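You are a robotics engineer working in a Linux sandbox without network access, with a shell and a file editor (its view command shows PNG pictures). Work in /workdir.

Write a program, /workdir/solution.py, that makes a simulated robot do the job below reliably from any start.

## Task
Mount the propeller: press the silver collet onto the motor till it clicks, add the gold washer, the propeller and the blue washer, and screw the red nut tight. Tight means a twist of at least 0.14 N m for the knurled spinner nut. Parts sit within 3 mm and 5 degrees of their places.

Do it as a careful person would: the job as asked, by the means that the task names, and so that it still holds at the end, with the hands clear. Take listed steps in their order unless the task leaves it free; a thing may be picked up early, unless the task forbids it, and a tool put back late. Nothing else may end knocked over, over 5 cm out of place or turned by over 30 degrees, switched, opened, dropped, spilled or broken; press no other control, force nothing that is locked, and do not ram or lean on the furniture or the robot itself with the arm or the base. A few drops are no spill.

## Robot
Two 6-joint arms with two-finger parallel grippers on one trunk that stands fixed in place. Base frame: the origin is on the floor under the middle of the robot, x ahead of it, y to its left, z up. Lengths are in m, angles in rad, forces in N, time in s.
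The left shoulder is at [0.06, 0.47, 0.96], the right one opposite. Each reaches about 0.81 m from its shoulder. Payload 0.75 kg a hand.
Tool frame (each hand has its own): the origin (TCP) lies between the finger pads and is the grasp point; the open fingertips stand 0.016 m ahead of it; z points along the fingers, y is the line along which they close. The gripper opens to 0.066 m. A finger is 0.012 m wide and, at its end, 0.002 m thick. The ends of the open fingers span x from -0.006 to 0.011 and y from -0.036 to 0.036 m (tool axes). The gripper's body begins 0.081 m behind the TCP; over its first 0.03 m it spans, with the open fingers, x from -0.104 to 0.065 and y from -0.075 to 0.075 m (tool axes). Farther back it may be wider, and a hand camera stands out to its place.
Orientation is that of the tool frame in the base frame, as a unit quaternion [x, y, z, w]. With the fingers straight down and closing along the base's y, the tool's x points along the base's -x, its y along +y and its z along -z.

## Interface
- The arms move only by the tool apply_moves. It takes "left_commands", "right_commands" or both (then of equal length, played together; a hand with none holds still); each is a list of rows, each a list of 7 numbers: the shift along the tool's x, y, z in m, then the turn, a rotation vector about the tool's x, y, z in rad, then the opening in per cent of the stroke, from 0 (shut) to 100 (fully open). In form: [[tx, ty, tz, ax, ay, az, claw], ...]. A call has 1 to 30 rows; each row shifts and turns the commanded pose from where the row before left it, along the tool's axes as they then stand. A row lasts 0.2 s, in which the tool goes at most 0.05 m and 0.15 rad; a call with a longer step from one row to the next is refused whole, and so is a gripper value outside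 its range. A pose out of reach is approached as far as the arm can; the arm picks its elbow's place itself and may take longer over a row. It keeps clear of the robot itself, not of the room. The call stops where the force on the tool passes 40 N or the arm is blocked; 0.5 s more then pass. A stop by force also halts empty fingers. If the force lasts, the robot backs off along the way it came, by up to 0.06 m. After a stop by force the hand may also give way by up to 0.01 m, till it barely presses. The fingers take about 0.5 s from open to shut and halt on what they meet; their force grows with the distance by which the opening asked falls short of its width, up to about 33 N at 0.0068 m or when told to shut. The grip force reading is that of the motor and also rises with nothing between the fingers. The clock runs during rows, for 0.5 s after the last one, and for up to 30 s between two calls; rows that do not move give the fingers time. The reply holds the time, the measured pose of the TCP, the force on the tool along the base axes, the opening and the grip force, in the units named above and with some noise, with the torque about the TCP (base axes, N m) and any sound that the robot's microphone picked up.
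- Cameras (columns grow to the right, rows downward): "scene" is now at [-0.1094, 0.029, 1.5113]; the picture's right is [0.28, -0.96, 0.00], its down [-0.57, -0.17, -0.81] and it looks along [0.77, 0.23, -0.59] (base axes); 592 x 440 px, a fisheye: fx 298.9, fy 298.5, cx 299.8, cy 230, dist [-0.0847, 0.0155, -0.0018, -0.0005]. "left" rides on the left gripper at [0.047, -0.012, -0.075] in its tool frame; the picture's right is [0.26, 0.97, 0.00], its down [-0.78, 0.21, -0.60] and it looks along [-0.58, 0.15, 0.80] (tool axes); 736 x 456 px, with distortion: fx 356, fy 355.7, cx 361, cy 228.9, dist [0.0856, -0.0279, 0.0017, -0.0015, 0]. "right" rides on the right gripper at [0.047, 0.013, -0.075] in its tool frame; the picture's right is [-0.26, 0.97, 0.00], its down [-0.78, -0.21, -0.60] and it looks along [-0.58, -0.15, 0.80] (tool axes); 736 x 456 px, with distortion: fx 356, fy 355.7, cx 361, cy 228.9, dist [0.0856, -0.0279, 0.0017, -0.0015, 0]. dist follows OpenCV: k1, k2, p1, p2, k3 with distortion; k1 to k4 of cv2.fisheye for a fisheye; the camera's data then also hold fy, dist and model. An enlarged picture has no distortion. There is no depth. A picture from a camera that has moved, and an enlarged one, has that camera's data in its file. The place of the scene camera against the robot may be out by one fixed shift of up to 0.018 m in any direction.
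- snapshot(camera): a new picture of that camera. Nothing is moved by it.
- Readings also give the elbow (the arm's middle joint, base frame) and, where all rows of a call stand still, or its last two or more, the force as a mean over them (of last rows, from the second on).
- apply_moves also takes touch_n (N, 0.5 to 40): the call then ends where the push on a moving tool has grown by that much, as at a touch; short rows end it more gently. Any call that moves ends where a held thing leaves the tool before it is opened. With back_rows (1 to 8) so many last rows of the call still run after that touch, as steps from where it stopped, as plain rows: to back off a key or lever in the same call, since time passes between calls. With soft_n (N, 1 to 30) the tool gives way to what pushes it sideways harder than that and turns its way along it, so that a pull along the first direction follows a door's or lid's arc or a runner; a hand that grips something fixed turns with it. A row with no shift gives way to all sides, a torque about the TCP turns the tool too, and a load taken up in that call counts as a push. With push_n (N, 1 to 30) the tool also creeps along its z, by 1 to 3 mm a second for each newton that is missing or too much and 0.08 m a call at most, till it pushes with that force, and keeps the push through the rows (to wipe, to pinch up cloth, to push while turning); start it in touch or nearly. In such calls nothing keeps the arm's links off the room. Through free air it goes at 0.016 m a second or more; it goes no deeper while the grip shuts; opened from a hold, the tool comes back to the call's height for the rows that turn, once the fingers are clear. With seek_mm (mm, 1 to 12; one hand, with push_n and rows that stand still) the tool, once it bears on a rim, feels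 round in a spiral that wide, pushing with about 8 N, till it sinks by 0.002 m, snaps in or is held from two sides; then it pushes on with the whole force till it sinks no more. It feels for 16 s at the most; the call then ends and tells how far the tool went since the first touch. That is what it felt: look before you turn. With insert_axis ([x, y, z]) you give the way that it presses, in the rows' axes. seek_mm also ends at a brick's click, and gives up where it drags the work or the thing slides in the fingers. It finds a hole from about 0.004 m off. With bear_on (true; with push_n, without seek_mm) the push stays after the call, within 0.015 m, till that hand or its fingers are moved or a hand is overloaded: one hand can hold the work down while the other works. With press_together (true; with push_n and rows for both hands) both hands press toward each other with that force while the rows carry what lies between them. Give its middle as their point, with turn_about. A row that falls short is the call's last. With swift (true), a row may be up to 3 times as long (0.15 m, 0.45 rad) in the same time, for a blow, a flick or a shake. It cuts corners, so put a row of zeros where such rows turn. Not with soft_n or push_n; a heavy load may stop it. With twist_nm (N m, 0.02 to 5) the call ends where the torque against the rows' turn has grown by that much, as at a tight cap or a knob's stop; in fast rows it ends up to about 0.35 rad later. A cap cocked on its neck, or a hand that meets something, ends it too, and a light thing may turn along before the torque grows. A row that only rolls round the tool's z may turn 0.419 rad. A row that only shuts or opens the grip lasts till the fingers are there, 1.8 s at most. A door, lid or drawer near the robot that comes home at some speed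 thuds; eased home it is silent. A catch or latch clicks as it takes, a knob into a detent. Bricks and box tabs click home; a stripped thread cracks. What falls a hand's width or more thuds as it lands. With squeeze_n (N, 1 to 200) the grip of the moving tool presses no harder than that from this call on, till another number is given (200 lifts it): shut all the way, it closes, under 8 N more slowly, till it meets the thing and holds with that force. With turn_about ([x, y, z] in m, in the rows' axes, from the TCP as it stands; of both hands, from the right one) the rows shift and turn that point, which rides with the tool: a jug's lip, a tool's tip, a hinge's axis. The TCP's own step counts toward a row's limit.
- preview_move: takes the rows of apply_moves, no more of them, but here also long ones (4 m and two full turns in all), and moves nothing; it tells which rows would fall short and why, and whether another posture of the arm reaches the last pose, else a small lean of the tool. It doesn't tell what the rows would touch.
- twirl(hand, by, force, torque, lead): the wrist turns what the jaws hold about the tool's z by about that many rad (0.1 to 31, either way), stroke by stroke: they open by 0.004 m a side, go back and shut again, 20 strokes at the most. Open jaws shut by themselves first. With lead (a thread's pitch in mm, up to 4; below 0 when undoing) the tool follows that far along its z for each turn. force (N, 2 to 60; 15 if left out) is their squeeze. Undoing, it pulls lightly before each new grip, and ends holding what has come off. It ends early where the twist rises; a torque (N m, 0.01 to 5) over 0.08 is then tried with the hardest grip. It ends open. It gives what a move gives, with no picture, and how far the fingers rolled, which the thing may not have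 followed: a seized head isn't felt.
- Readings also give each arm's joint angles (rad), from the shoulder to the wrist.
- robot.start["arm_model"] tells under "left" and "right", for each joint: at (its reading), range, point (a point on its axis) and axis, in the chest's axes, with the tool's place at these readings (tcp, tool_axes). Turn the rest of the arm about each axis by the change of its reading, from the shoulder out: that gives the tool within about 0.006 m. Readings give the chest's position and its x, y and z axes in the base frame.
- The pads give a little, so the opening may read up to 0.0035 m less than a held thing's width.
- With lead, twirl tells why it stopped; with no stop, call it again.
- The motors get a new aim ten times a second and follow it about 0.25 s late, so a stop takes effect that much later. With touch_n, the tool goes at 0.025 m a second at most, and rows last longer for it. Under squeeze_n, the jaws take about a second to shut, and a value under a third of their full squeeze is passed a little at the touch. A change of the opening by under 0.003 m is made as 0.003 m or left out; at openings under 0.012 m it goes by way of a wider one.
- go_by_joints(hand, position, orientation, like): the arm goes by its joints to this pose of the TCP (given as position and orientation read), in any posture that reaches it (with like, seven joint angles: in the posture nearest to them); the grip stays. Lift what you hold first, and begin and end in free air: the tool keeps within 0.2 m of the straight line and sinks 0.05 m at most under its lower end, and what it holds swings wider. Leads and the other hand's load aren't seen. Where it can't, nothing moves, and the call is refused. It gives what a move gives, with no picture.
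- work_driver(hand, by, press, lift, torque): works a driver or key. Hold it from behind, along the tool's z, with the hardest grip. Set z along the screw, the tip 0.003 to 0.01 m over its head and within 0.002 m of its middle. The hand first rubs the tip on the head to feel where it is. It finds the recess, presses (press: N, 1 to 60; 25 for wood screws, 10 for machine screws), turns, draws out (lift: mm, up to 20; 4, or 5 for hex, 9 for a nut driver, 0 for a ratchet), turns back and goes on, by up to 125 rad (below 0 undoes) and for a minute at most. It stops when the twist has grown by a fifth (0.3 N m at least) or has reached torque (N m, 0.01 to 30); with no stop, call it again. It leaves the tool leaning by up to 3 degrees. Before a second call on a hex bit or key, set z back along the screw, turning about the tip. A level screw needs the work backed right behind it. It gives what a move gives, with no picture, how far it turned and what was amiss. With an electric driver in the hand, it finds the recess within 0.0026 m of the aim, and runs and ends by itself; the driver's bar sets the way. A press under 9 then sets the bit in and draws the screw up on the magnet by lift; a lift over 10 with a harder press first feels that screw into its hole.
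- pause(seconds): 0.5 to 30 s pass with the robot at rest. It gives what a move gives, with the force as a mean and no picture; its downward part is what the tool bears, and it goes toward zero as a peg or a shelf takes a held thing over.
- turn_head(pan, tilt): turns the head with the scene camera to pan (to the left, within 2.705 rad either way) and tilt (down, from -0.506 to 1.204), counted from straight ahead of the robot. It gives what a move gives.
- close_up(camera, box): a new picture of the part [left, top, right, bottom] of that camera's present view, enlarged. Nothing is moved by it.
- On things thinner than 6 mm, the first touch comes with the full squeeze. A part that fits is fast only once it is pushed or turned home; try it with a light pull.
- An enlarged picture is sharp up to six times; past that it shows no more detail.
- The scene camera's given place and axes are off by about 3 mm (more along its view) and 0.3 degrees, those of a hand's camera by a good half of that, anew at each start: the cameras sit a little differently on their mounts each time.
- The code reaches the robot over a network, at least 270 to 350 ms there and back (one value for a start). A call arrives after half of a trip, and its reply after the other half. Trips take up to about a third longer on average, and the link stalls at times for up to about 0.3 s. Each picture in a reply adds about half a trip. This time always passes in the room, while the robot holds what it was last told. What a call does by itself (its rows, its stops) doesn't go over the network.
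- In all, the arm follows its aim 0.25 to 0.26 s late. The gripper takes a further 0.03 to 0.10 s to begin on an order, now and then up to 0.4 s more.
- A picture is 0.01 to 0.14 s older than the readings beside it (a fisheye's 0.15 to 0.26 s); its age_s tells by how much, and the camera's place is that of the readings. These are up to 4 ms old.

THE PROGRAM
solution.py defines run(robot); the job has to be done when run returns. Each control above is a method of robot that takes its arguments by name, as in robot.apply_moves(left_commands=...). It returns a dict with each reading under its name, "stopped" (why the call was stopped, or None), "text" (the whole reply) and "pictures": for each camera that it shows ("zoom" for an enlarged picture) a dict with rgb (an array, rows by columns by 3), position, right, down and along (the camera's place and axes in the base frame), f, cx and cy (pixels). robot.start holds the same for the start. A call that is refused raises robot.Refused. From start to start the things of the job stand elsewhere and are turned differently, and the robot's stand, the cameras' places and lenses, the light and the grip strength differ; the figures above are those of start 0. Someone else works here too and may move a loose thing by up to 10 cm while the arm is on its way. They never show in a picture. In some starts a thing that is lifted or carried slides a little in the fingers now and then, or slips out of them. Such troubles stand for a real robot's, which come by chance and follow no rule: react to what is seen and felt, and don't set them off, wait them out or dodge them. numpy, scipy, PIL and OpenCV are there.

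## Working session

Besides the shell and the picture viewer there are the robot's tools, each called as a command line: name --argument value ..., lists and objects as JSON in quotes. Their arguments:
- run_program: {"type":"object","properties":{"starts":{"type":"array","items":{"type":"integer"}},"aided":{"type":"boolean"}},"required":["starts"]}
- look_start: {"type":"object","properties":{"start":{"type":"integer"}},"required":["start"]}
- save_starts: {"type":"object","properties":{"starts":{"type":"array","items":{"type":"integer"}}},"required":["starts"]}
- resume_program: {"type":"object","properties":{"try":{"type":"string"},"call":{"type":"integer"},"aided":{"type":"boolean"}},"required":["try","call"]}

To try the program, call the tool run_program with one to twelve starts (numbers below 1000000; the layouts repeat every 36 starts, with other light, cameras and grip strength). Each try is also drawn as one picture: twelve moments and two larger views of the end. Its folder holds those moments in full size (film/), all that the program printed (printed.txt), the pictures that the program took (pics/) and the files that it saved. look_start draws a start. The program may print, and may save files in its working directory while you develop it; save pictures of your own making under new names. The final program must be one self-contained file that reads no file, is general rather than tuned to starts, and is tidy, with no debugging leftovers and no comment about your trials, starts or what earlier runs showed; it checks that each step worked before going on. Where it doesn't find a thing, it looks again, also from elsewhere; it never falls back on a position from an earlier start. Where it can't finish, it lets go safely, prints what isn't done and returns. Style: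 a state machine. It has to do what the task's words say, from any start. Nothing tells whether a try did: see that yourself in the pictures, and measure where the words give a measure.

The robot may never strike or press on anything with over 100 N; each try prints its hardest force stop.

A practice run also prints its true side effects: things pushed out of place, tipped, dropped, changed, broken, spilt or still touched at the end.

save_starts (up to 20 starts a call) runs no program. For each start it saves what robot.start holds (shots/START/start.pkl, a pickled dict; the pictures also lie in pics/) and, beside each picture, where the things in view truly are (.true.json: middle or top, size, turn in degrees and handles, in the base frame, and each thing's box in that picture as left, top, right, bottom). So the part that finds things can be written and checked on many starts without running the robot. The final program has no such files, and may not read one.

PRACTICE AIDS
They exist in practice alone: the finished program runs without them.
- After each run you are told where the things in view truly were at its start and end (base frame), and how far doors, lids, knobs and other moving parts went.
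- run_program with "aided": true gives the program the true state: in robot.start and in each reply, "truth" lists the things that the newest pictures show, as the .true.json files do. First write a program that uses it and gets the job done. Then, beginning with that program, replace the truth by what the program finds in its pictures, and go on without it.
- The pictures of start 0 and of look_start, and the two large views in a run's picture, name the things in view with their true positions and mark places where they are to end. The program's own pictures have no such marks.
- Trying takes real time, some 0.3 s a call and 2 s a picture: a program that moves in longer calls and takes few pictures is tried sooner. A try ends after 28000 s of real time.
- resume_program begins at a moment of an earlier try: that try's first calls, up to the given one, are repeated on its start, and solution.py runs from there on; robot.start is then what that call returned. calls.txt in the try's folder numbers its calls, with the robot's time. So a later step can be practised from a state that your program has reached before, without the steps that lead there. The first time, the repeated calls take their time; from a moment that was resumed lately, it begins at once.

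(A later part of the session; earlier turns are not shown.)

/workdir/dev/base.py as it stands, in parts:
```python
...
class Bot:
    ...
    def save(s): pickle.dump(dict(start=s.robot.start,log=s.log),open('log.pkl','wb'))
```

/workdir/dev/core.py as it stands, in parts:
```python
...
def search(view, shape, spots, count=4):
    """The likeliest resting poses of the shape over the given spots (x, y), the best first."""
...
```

run_program --starts '[240,241,242,243,244,245,246,247,248,249,250,251]'

```text
start 240: the program ran to its end; ended at 937 s after 339 calls; force stops 0; side effects: none; picture: runs/036_start240/film.png
truly, at the start (base frame, m): drive washer middle [0.314, -0.018, 0.867], turned 171.0 degrees; propeller middle [0.323, 0.144, 0.866], turned -107.0 degrees; prop washer middle [0.386, -0.161, 0.881], turned -89.0 degrees; collet middle [0.288, -0.074, 0.866], turned 167.0 degrees; knurled spinner nut middle [0.41, -0.214, 0.875], turned -142.0 degrees; peg block middle [0.413, -0.134, 0.872], turned -89.0 degrees; multimeter lead middle [0.565, 0.097, 0.868]; flight battery middle [0.59, -0.05, 0.876], turned -86.0 degrees; flight battery middle [0.566, -0.388, 0.876], turned -90.0 degrees; battery plug middle [0.566, -0.424, 0.894], turned -90.0 degrees; multimeter plug middle [0.623, 0.04, 0.864], turned 21.0 degrees; spare wing rib middle [0.55, 0.255, 0.862], turned -87.0 degrees; long black supply lead middle [0.604, -0.38, 0.863]
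truly, at the end (base frame, m): drive washer middle [0.405, 0.005, 0.974], turned -61.0 degrees; propeller middle [0.405, 0.005, 0.987], turned -33.0 degrees; prop washer middle [0.405, 0.004, 0.995], turned -77.0 degrees; knurled spinner nut middle [0.405, 0.005, 1.017], turned -57.0 degrees; black battery lead middle [0.598, -0.534, 0.871]; red battery lead middle [0.601, -0.527, 0.871]; flight controller middle [0.613, -0.538, 0.869], turned 46.0 degrees; flight battery middle [0.566, -0.388, 0.876], turned -90.0 degrees; yellow data tail middle [0.635, -0.564, 0.895]; teal data tail middle [0.635, -0.566, 0.893]
truly, parts that move: multimeter dial turns from -50 (shut) to 50 (open) degrees: -50 at the start, -50 to -50 on the way, -50 at the end
The silver collet is mounted.
The gold washer is mounted.
The propeller is mounted.
The blue washer is mounted.
The nut withstands a twist of 0.33 N m.
The red nut is mounted.

start 241: the program ran to its end; ended at 996 s after 376 calls; force stops 0; side effects: none; picture: runs/036_start241/film.png
truly, at the start (base frame, m): drive washer middle [0.356, -0.184, 0.867], turned -179.0 degrees; propeller middle [0.358, 0.227, 0.866], turned 75.0 degrees; prop washer middle [0.346, -0.114, 0.881], turned -88.0 degrees; collet middle [0.467, -0.139, 0.866], turned 93.0 degrees; knurled spinner nut middle [0.396, -0.019, 0.874], turned -78.0 degrees; peg block middle [0.373, -0.086, 0.872], turned -88.0 degrees; multimeter lead middle [0.565, 0.147, 0.868]; flight battery middle [0.59, 0.0, 0.876], turned -86.0 degrees; multimeter plug middle [0.623, 0.09, 0.864], turned 21.0 degrees; spare wing rib middle [0.55, 0.305, 0.862], turned -87.0 degrees
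truly, at the end (base frame, m): drive washer middle [0.405, 0.055, 0.974], turned -165.0 degrees; propeller middle [0.405, 0.055, 0.987], turned 107.0 degrees; prop washer middle [0.405, 0.054, 0.995], turned -135.0 degrees; knurled spinner nut middle [0.405, 0.055, 1.017], turned -11.0 degrees; black battery lead middle [0.598, -0.484, 0.871]; battery plug middle [0.566, -0.374, 0.894], turned -90.0 degrees; red battery lead middle [0.601, -0.477, 0.871]
truly, parts that move: multimeter dial turns from -50 (shut) to 50 (open) degrees: -50 at the start, -50 to -50 on the way, -50 at the end; tweezers prong turns from 0 (shut) to 5 (open) degrees: -0 at the start, -0 to -0 on the way, -0 at the end
The silver collet is mounted.
The gold washer is mounted.
The propeller is mounted.
The blue washer is mounted.
The nut withstands a twist of 0.33 N m.
The red nut is mounted.

start 242: the program ran to its end; ended at 1158 s after 445 calls; force stops 0; side effects: none; picture: runs/036_start242/film.png
truly, at the start (base frame, m): drive washer middle [0.324, 0.046, 0.867], turned -126.0 degrees; propeller middle [0.38, 0.212, 0.866], turned 136.0 degrees; prop washer middle [0.347, -0.187, 0.881], turned -94.0 degrees; collet middle [0.457, -0.131, 0.866], turned -167.0 degrees; knurled spinner nut middle [0.404, 0.052, 0.883], turned -55.0 degrees; peg block middle [0.376, -0.162, 0.872], turned -94.0 degrees; multimeter lead middle [0.565, 0.098, 0.868]; flight battery middle [0.59, -0.05, 0.876], turned -86.0 degrees; spare wing rib middle [0.55, 0.255, 0.862], turned -87.0 degrees; multimeter plug middle [0.623, 0.04, 0.864], turned 21.0 degrees
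truly, at the end (base frame, m): drive washer middle [0.405, 0.005, 0.974], turned -134.0 degrees; propeller middle [0.405, 0.005, 0.987], turned -13.0 degrees; prop washer middle [0.405, 0.006, 0.995], turned 57.0 degrees; knurled spinner nut middle [0.405, 0.005, 1.018], turned 172.0 degrees; black battery lead middle [0.598, -0.534, 0.871]; red battery lead middle [0.601, -0.527, 0.871]; flight controller middle [0.613, -0.538, 0.869], turned 46.0 degrees; flight battery middle [0.566, -0.388, 0.876], turned -90.0 degrees; yellow data tail middle [0.635, -0.564, 0.895]; teal data tail middle [0.635, -0.566, 0.893]; lilac data tail middle [0.637, -0.563, 0.891]
truly, parts that move: multimeter dial turns from -50 (shut) to 50 (open) degrees: -50 at the start, -50 to -50 on the way, -50 at the end; tweezers prong turns from 0 (shut) to 5 (open) degrees: -0 at the start, -0 to -0 on the way, -0 at the end
The silver collet is mounted.
The gold washer is mounted.
The propeller is mounted.
The blue washer is mounted.
The nut withstands a twist of 0.28 N m.
The red nut is mounted.

start 243: the program ran to its end; ended at 1062 s after 389 calls; force stops 0; side effects: none; picture: runs/036_start243/film.png
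truly, at the start (base frame, m): drive washer middle [0.469, 0.142, 0.875], turned -6.0 degrees; propeller middle [0.488, 0.305, 0.866], turned -38.0 degrees; prop washer middle [0.495, -0.082, 0.881], turned -127.0 degrees; collet middle [0.453, 0.063, 0.871], turned 162.0 degrees; knurled spinner nut middle [0.368, 0.012, 0.875], turned 65.0 degrees; peg block middle [0.532, -0.077, 0.872], turned -127.0 degrees
truly, at the end (base frame, m): drive washer middle [0.505, 0.105, 0.974], turned -69.0 degrees; propeller middle [0.505, 0.105, 0.987], turned -28.0 degrees; prop washer middle [0.505, 0.104, 0.995], turned -127.0 degrees; knurled spinner nut middle [0.505, 0.105, 1.017], turned -146.0 degrees
truly, parts that move: multimeter dial turns from -50 (shut) to 50 (open) degrees: -50 at the start, -50 to -50 on the way, -50 at the end
The silver collet is mounted.
The gold washer is mounted.
The propeller is mounted.
The blue washer is mounted.
The nut withstands a twist of 0.30 N m.
The red nut is mounted.

start 244: the program ran to its end; ended at 991 s after 381 calls; force stops 0; side effects: none; picture: runs/036_start244/film.png
truly, at the start (base frame, m): drive washer middle [0.336, -0.291, 0.867], turned 58.0 degrees; propeller middle [0.386, 0.111, 0.866], turned -132.0 degrees; prop washer middle [0.4, -0.147, 0.881], turned -104.0 degrees; collet middle [0.267, -0.203, 0.866], turned 143.0 degrees; knurled spinner nut middle [0.381, -0.03, 0.883], turned 1.0 degrees; peg block middle [0.433, -0.127, 0.872], turned -104.0 degrees; spare wing rib middle [0.55, 0.255, 0.862], turned -87.0 degrees; flight battery middle [0.566, -0.388, 0.876], turned -90.0 degrees; battery plug middle [0.566, -0.424, 0.894], turned -90.0 degrees
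truly, at the end (base frame, m): drive washer middle [0.405, 0.005, 0.974], turned 62.0 degrees; propeller middle [0.405, 0.004, 0.987], turned -27.0 degrees; prop washer middle [0.405, 0.005, 0.995], turned -120.0 degrees; knurled spinner nut middle [0.405, 0.005, 1.017], turned -75.0 degrees; black battery lead middle [0.598, -0.534, 0.871]; red battery lead middle [0.601, -0.527, 0.871]
truly, parts that move: multimeter dial turns from -50 (shut) to 50 (open) degrees: -50 at the start, -50 to -50 on the way, -50 at the end
The silver collet is mounted.
The gold washer is mounted.
The propeller is mounted.
The blue washer is mounted.
The nut withstands a twist of 0.33 N m.
The red nut is mounted.

start 245: the program ran to its end; ended at 1271 s after 459 calls; force stops 0; side effects: none; picture: runs/036_start245/film.png
truly, at the start (base frame, m): drive washer middle [0.353, -0.268, 0.867], turned 56.0 degrees; propeller middle [0.398, 0.202, 0.866], turned 172.0 degrees; prop washer middle [0.308, -0.133, 0.881], turned -88.0 degrees; collet middle [0.391, -0.098, 0.873], turned 15.0 degrees; knurled spinner nut middle [0.486, -0.102, 0.875], turned 112.0 degrees; peg block middle [0.335, -0.106, 0.872], turned -88.0 degrees; multimeter lead middle [0.565, 0.098, 0.868]; flight battery middle [0.566, -0.388, 0.876], turned -90.0 degrees; flight battery middle [0.59, -0.05, 0.876], turned -86.0 degrees; battery plug middle [0.566, -0.424, 0.894], turned -90.0 degrees; spare wing rib middle [0.55, 0.255, 0.862], turned -87.0 degrees; multimeter plug middle [0.623, 0.04, 0.864], turned 21.0 degrees; long black supply lead middle [0.604, -0.38, 0.863]
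truly, at the end (base frame, m): drive washer middle [0.405, 0.005, 0.974], turned -179.0 degrees; propeller middle [0.405, 0.005, 0.987], turned -169.0 degrees; prop washer middle [0.405, 0.004, 0.995], turned -157.0 degrees; knurled spinner nut middle [0.405, 0.005, 1.017], turned 38.0 degrees; black battery lead middle [0.598, -0.534, 0.871]; red battery lead middle [0.601, -0.527, 0.871]; flight controller middle [0.613, -0.538, 0.869], turned 46.0 degrees; flight battery middle [0.566, -0.388, 0.876], turned -90.0 degrees; yellow data tail middle [0.635, -0.564, 0.895]; teal data tail middle [0.635, -0.566, 0.893]; lilac data tail middle [0.637, -0.563, 0.891]
truly, parts that move: multimeter dial turns from -50 (shut) to 50 (open) degrees: -50 at the start, -50 to -50 on the way, -50 at the end
The silver collet is mounted.
The gold washer is mounted.
The propeller is mounted.
The blue washer is mounted.
ALIGN was interrupted: stopped in row 17 (right hand): the held thing left the tool; the commanded pose is now the measured one
The nut withstands a twist of 0.34 N m.
The red nut is mounted.

start 246: the program ran to its end; ended at 956 s after 364 calls; force stops 0; side effects: none; picture: runs/036_start246/film.png
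truly, at the start (base frame, m): drive washer middle [0.429, 0.198, 0.875], turned 9.0 degrees; propeller middle [0.386, 0.369, 0.866], turned 12.0 degrees; prop washer middle [0.32, -0.044, 0.881], turned -99.0 degrees; collet middle [0.416, 0.085, 0.87], turned 174.0 degrees; knurled spinner nut middle [0.472, 0.009, 0.875], turned 69.0 degrees; multimeter lead middle [0.565, 0.248, 0.868]; spare wing rib middle [0.55, 0.405, 0.862], turned -87.0 degrees; peg block middle [0.351, -0.022, 0.872], turned -99.0 degrees; flight battery middle [0.59, 0.1, 0.876], turned -86.0 degrees; multimeter plug middle [0.623, 0.19, 0.864], turned 21.0 degrees; black battery lead middle [0.598, -0.384, 0.871]; red battery lead middle [0.601, -0.377, 0.871]; yellow data tail middle [0.635, -0.414, 0.895]; teal data tail middle [0.635, -0.416, 0.893]; flight controller middle [0.613, -0.388, 0.869], turned 46.0 degrees; lilac data tail middle [0.637, -0.413, 0.891]
truly, at the end (base frame, m): drive washer middle [0.405, 0.155, 0.974], turned 16.0 degrees; propeller middle [0.405, 0.155, 0.987], turned 44.0 degrees; prop washer middle [0.405, 0.155, 0.995], turned -157.0 degrees; knurled spinner nut middle [0.405, 0.155, 1.017], turned 121.0 degrees; spare wing rib middle [0.55, 0.405, 0.862], turned -87.0 degrees; transmitter switch middle [0.579, -0.745, 0.905], turned to -12.0 degrees (shut -12.0, open 12.0)
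truly, parts that move: multimeter dial turns from -50 (shut) to 50 (open) degrees: -50 at the start, -50 to -50 on the way, -50 at the end; transmitter switch turns from -12 (shut) to 12 (open) degrees: -12 at the start, -12 to -12 on the way, -12 at the end; master switch turns from -12 (shut) to 12 (open) degrees: -12 at the start, -12 to -12 on the way, -12 at the end
The silver collet is mounted.
The gold washer is mounted.
The propeller is mounted.
The blue washer is mounted.
The nut withstands a twist of 0.30 N m.
The red nut is mounted.

start 247: the program ran to its end; ended at 876 s after 323 calls; force stops 0; side effects: none; picture: runs/036_start247/film.png
truly, at the start (base frame, m): drive washer middle [0.282, -0.01, 0.867], turned -17.0 degrees; propeller middle [0.336, 0.183, 0.866], turned -88.0 degrees; prop washer middle [0.349, -0.101, 0.881], turned -94.0 degrees; collet middle [0.475, -0.072, 0.866], turned 127.0 degrees; knurled spinner nut middle [0.28, 0.111, 0.874], turned 149.0 degrees; peg block middle [0.377, -0.076, 0.872], turned -94.0 degrees; multimeter lead middle [0.565, 0.197, 0.868]; spare wing rib middle [0.55, 0.355, 0.862], turned -87.0 degrees; flight battery middle [0.59, 0.05, 0.876], turned -86.0 degrees; multimeter plug middle [0.623, 0.14, 0.864], turned 21.0 degrees; flight battery middle [0.566, -0.288, 0.876], turned -90.0 degrees; battery plug middle [0.566, -0.324, 0.894], turned -90.0 degrees
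truly, at the end (base frame, m): drive washer middle [0.405, 0.105, 0.974], turned -56.0 degrees; propeller middle [0.405, 0.105, 0.987], turned -76.0 degrees; prop washer middle [0.405, 0.105, 0.995], turned -138.0 degrees; knurled spinner nut middle [0.405, 0.105, 1.017], turned 86.0 degrees
truly, parts that move: multimeter dial turns from -50 (shut) to 50 (open) degrees: -50 at the start, -50 to -50 on the way, -50 at the end; transmitter switch turns from -12 (shut) to 12 (open) degrees: -12 at the start, -12 to -12 on the way, -12 at the end; tweezers prong turns from 0 (shut) to 5 (open) degrees: -0 at the start, -0 to -0 on the way, -0 at the end
The silver collet is mounted.
The gold washer is mounted.
The propeller is mounted.
The blue washer is mounted.
The nut withstands a twist of 0.34 N m.
The red nut is mounted.

start 248: the program ran to its end; ended at 1085 s after 418 calls; force stops 0; side effects: none; picture: runs/036_start248/film.png
truly, at the start (base frame, m): drive washer middle [0.487, 0.095, 0.867], turned 60.0 degrees; propeller middle [0.494, 0.198, 0.866], turned -168.0 degrees; prop washer middle [0.409, -0.192, 0.881], turned -98.0 degrees; collet middle [0.508, 0.159, 0.866], turned 1.0 degrees; knurled spinner nut middle [0.378, 0.123, 0.875], turned -91.0 degrees; peg block middle [0.44, -0.17, 0.872], turned -98.0 degrees; spare wing rib middle [0.65, 0.255, 0.862], turned -87.0 degrees
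truly, at the end (base frame, m): drive washer middle [0.505, 0.005, 0.974], turned 94.0 degrees; propeller middle [0.505, 0.005, 0.987], turned 96.0 degrees; prop washer middle [0.505, 0.005, 0.995], turned 33.0 degrees; knurled spinner nut middle [0.505, 0.005, 1.017], turned -90.0 degrees
truly, parts that move: multimeter dial turns from -50 (shut) to 50 (open) degrees: -50 at the start, -50 to -50 on the way, -50 at the end
The silver collet is mounted.
The gold washer is mounted.
The propeller is mounted.
The blue washer is mounted.
The nut withstands a twist of 0.28 N m.
The red nut is mounted.

start 249: the program ran to its end; ended at 1055 s after 391 calls; force stops 0; side effects: none; picture: runs/036_start249/film.png
truly, at the start (base frame, m): drive washer middle [0.433, 0.008, 0.875], turned -66.0 degrees; propeller middle [0.426, 0.253, 0.866], turned -177.0 degrees; prop washer middle [0.438, -0.123, 0.881], turned -92.0 degrees; collet middle [0.334, 0.186, 0.866], turned -117.0 degrees; knurled spinner nut middle [0.378, -0.195, 0.875], turned 83.0 degrees; peg block middle [0.466, -0.097, 0.872], turned -92.0 degrees
truly, at the end (base frame, m): drive washer middle [0.455, 0.055, 0.974], turned -4.0 degrees; propeller middle [0.455, 0.055, 0.987], turned -121.0 degrees; prop washer middle [0.455, 0.055, 0.995], turned 93.0 degrees; knurled spinner nut middle [0.455, 0.055, 1.017], turned -81.0 degrees
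truly, parts that move: multimeter dial turns from -50 (shut) to 50 (open) degrees: -50 at the start, -50 to -50 on the way, -50 at the end
The silver collet is mounted.
The gold washer is mounted.
The propeller is mounted.
The blue washer is mounted.
The nut withstands a twist of 0.42 N m.
The red nut is mounted.

start 250: the program ran to its end; ended at 1091 s after 402 calls; force stops 0; side effects: none; picture: runs/036_start250/film.png
truly, at the start (base frame, m): drive washer middle [0.286, -0.206, 0.867], turned -132.0 degrees; propeller middle [0.391, 0.148, 0.866], turned 48.0 degrees; prop washer middle [0.312, -0.116, 0.881], turned -109.0 degrees; collet middle [0.324, -0.054, 0.875], turned -53.0 degrees; knurled spinner nut middle [0.459, -0.115, 0.875], turned -122.0 degrees; peg block middle [0.346, -0.099, 0.872], turned -109.0 degrees; flight battery middle [0.566, -0.388, 0.876], turned -90.0 degrees; flight battery middle [0.59, -0.05, 0.876], turned -86.0 degrees; battery plug middle [0.566, -0.424, 0.894], turned -90.0 degrees; spare wing rib middle [0.55, 0.255, 0.862], turned -87.0 degrees
truly, at the end (base frame, m): drive washer middle [0.405, 0.005, 0.974], turned -42.0 degrees; propeller middle [0.405, 0.005, 0.987], turned 178.0 degrees; prop washer middle [0.405, 0.005, 0.995], turned -178.0 degrees; knurled spinner nut middle [0.405, 0.005, 1.017], turned -58.0 degrees; black battery lead middle [0.598, -0.534, 0.871]; red battery lead middle [0.601, -0.527, 0.871]; flight controller middle [0.613, -0.538, 0.869], turned 46.0 degrees; flight battery middle [0.566, -0.388, 0.876], turned -90.0 degrees
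truly, parts that move: multimeter dial turns from -50 (shut) to 50 (open) degrees: -50 at the start, -50 to -50 on the way, -50 at the end; tweezers prong turns from 0 (shut) to 5 (open) degrees: -0 at the start, -0 to -0 on the way, -0 at the end
The silver collet is mounted.
The gold washer is mounted.
The propeller is mounted.
The blue washer is mounted.
The nut withstands a twist of 0.29 N m.
The red nut is mounted.

start 251: the program ran to its end; ended at 976 s after 358 calls; force stops 0; side effects: none; picture: runs/036_start251/film.png
truly, at the start (base frame, m): drive washer middle [0.301, 0.227, 0.867], turned 37.0 degrees; propeller middle [0.375, 0.375, 0.866], turned 151.0 degrees; collet middle [0.304, 0.299, 0.866], turned 125.0 degrees; knurled spinner nut middle [0.335, 0.112, 0.875], turned 58.0 degrees; spare wing rib middle [0.55, 0.405, 0.862], turned -87.0 degrees; multimeter lead middle [0.565, 0.248, 0.868]; sanding block middle [0.678, 0.405, 0.875], turned -88.0 degrees; black battery lead middle [0.598, -0.384, 0.871]; red battery lead middle [0.601, -0.377, 0.871]; yellow data tail middle [0.635, -0.414, 0.895]; teal data tail middle [0.635, -0.416, 0.893]; flight controller middle [0.613, -0.388, 0.869], turned 46.0 degrees; lilac data tail middle [0.637, -0.413, 0.891]; multimeter dial middle [0.696, 0.27, 0.902], turned to -50.0 degrees (shut -50.0, open 50.0); black heat-shrink middle [0.653, -0.449, 0.904], turned -90.0 degrees; blue tape wrap middle [0.619, -0.489, 0.863], turned -166.0 degrees
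truly, at the end (base frame, m): drive washer middle [0.405, 0.155, 0.974], turned -86.0 degrees; propeller middle [0.405, 0.155, 0.987], turned 1.0 degrees; prop washer middle [0.405, 0.155, 0.995], turned -155.0 degrees; knurled spinner nut middle [0.405, 0.155, 1.017], turned 108.0 degrees; transmitter switch middle [0.579, -0.745, 0.905], turned to -12.0 degrees (shut -12.0, open 12.0); spare wing rib middle [0.55, 0.405, 0.862], turned -87.0 degrees
truly, parts that move: multimeter dial turns from -50 (shut) to 50 (open) degrees: -50 at the start, -50 to -50 on the way, -50 at the end; transmitter switch turns from -12 (shut) to 12 (open) degrees: -12 at the start, -12 to -12 on the way, -12 at the end
The silver collet is mounted.
The gold washer is mounted.
The propeller is mounted.
The blue washer is mounted.
PICK was interrupted: stopped in row 8 (left hand): the held thing left the tool; the commanded pose is now the measured one
The nut withstands a twist of 0.43 N m.
The red nut is mounted.
```

```bash
cd /workdir; ls runs/036_start245 runs/036_start245/film | head -40; for s in $(seq 240 251); do echo $s snap=$(grep -ci "snap\b\|snaps\|click" runs/036_start$s/calls.txt) thud=$(grep -ci "thud" runs/036_start$s/calls.txt) crack=$(grep -ci "crack" runs/036_start$s/calls.txt); done; tail -5 runs/036_start245/calls.txt | cut -c1-300
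```

```text
runs/036_start245:
calls.txt
film
film.png
pics
printed.txt
solution.py

runs/036_start245/film:
00_0s.png
01_32s.png
02_78s.png
03_141s.png
04_191s.png
05_296s.png
06_376s.png
07_536s.png
08_689s.png
09_852s.png
10_1183s.png
11_1271s.png
240 snap=32 thud=0 crack=0
241 snap=38 thud=0 crack=0
242 snap=41 thud=0 crack=0
243 snap=37 thud=0 crack=0
244 snap=38 thud=0 crack=0
245 snap=43 thud=0 crack=0
246 snap=35 thud=0 crack=0
247 snap=32 thud=0 crack=0
248 snap=38 thud=0 crack=0
249 snap=35 thud=0 crack=0
250 snap=38 thud=0 crack=0
251 snap=37 thud=0 crack=0
455 1258.1 s apply_moves
456 1260.5 s apply_moves
457 1267.4 s apply_moves
458 1270.5 s apply_moves
459 1270.8 s close_up
```

View /workdir/runs/036_start245/film.png

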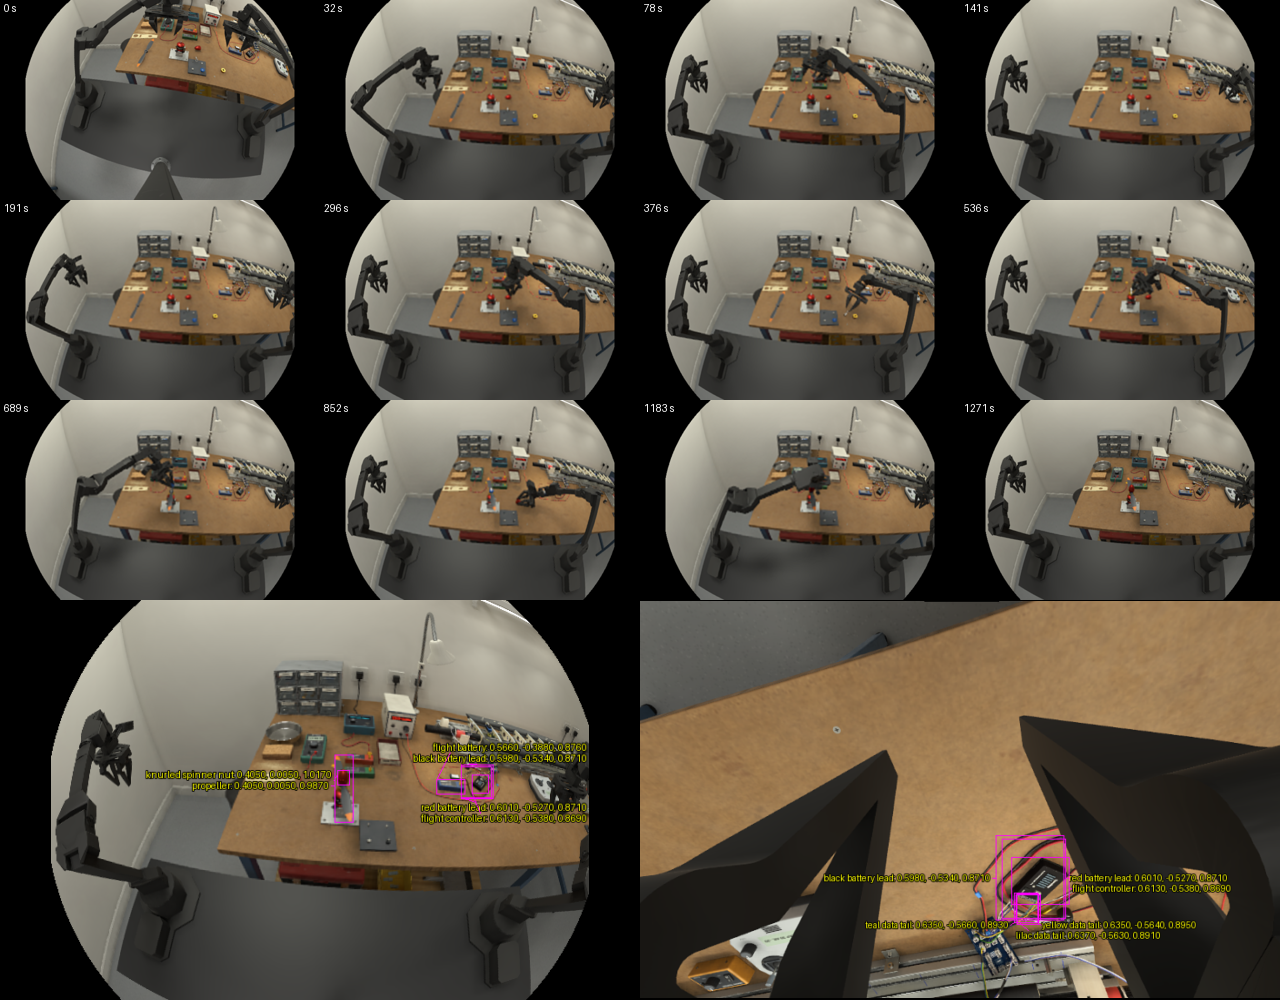

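View /workdir/runs/036_start251/film.png

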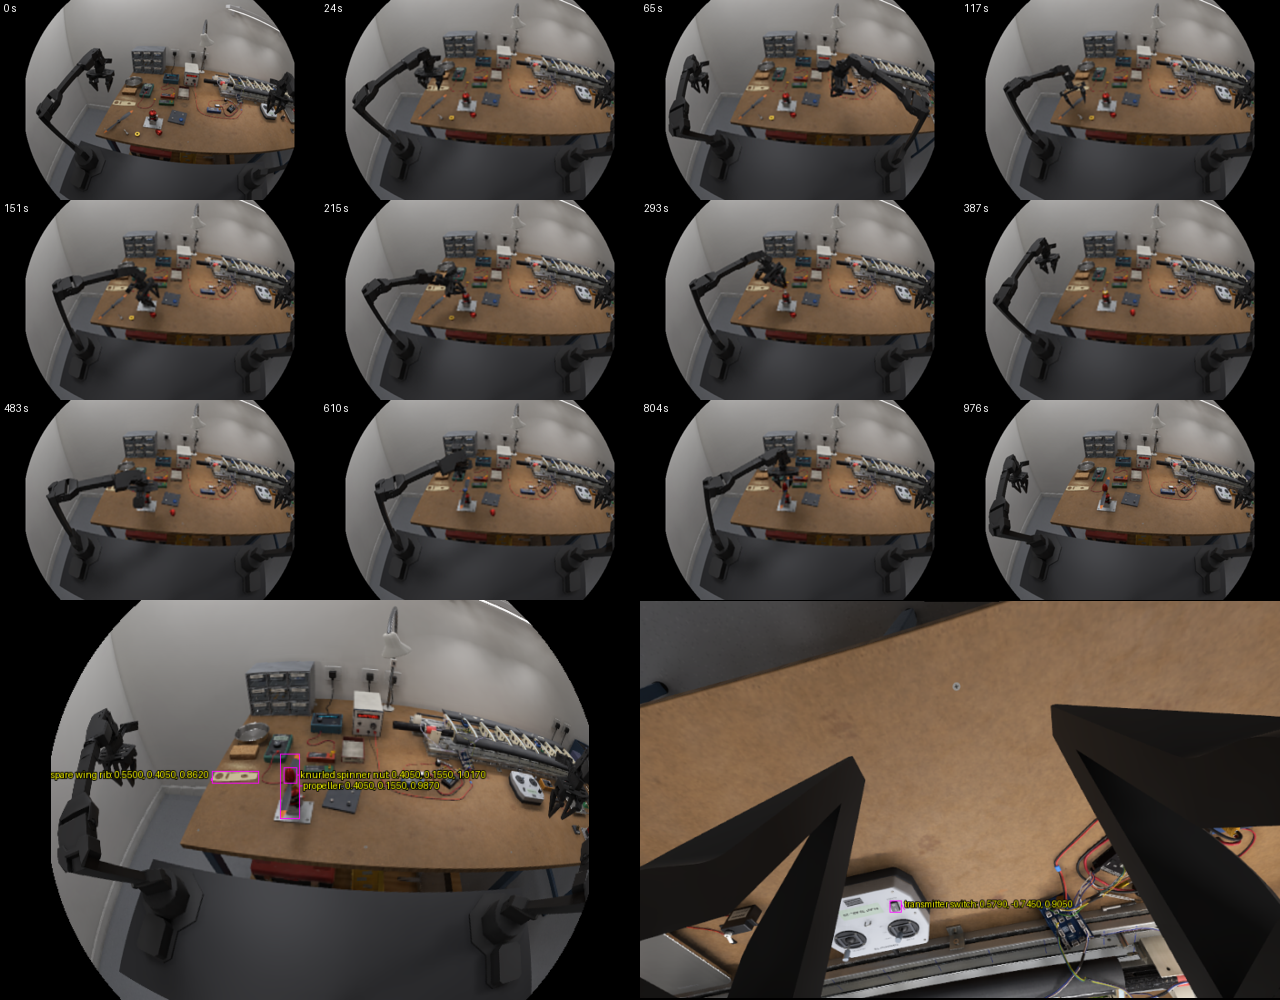

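```bash
cd /workdir && ls runs/036_start245/pics | tail -4; cat > dev/ends.py <<'E'
import sys,glob,re
from PIL import Image, ImageDraw
run=sys.argv[1]
ds=sorted(glob.glob(f'/workdir/runs/{run}_start*'))
W,H=320,320
sheet=Image.new('RGB',(4*W,((len(ds)+3)//4)*H))
for k,d in enumerate(ds):
    f=sorted(glob.glob(d+'/pics/*zoom*.png'),key=lambda f:int(re.search(r'/(\d+)_[^/]*$',f)[1]))[-1]
    im=Image.open(f).convert('RGB'); w,h=im.size
    im=im.crop((w//2-w//4,h//2-h//5,w//2+w//4,h//2-h//5+w//2)).resize((W,H),Image.LANCZOS)
    ImageDraw.Draw(im).text((4,4),d.split('start')[1]+' '+f.split('/')[-1],fill=(255,255,0))
    sheet.paste(im,((k%4)*W,(k//4)*H))
sheet.save(f'/workdir/v/ends_{run}.png')
E
python3 dev/ends.py 036
```

```text
460_zoom.json
460_zoom.png
507_zoom.json
507_zoom.png
```

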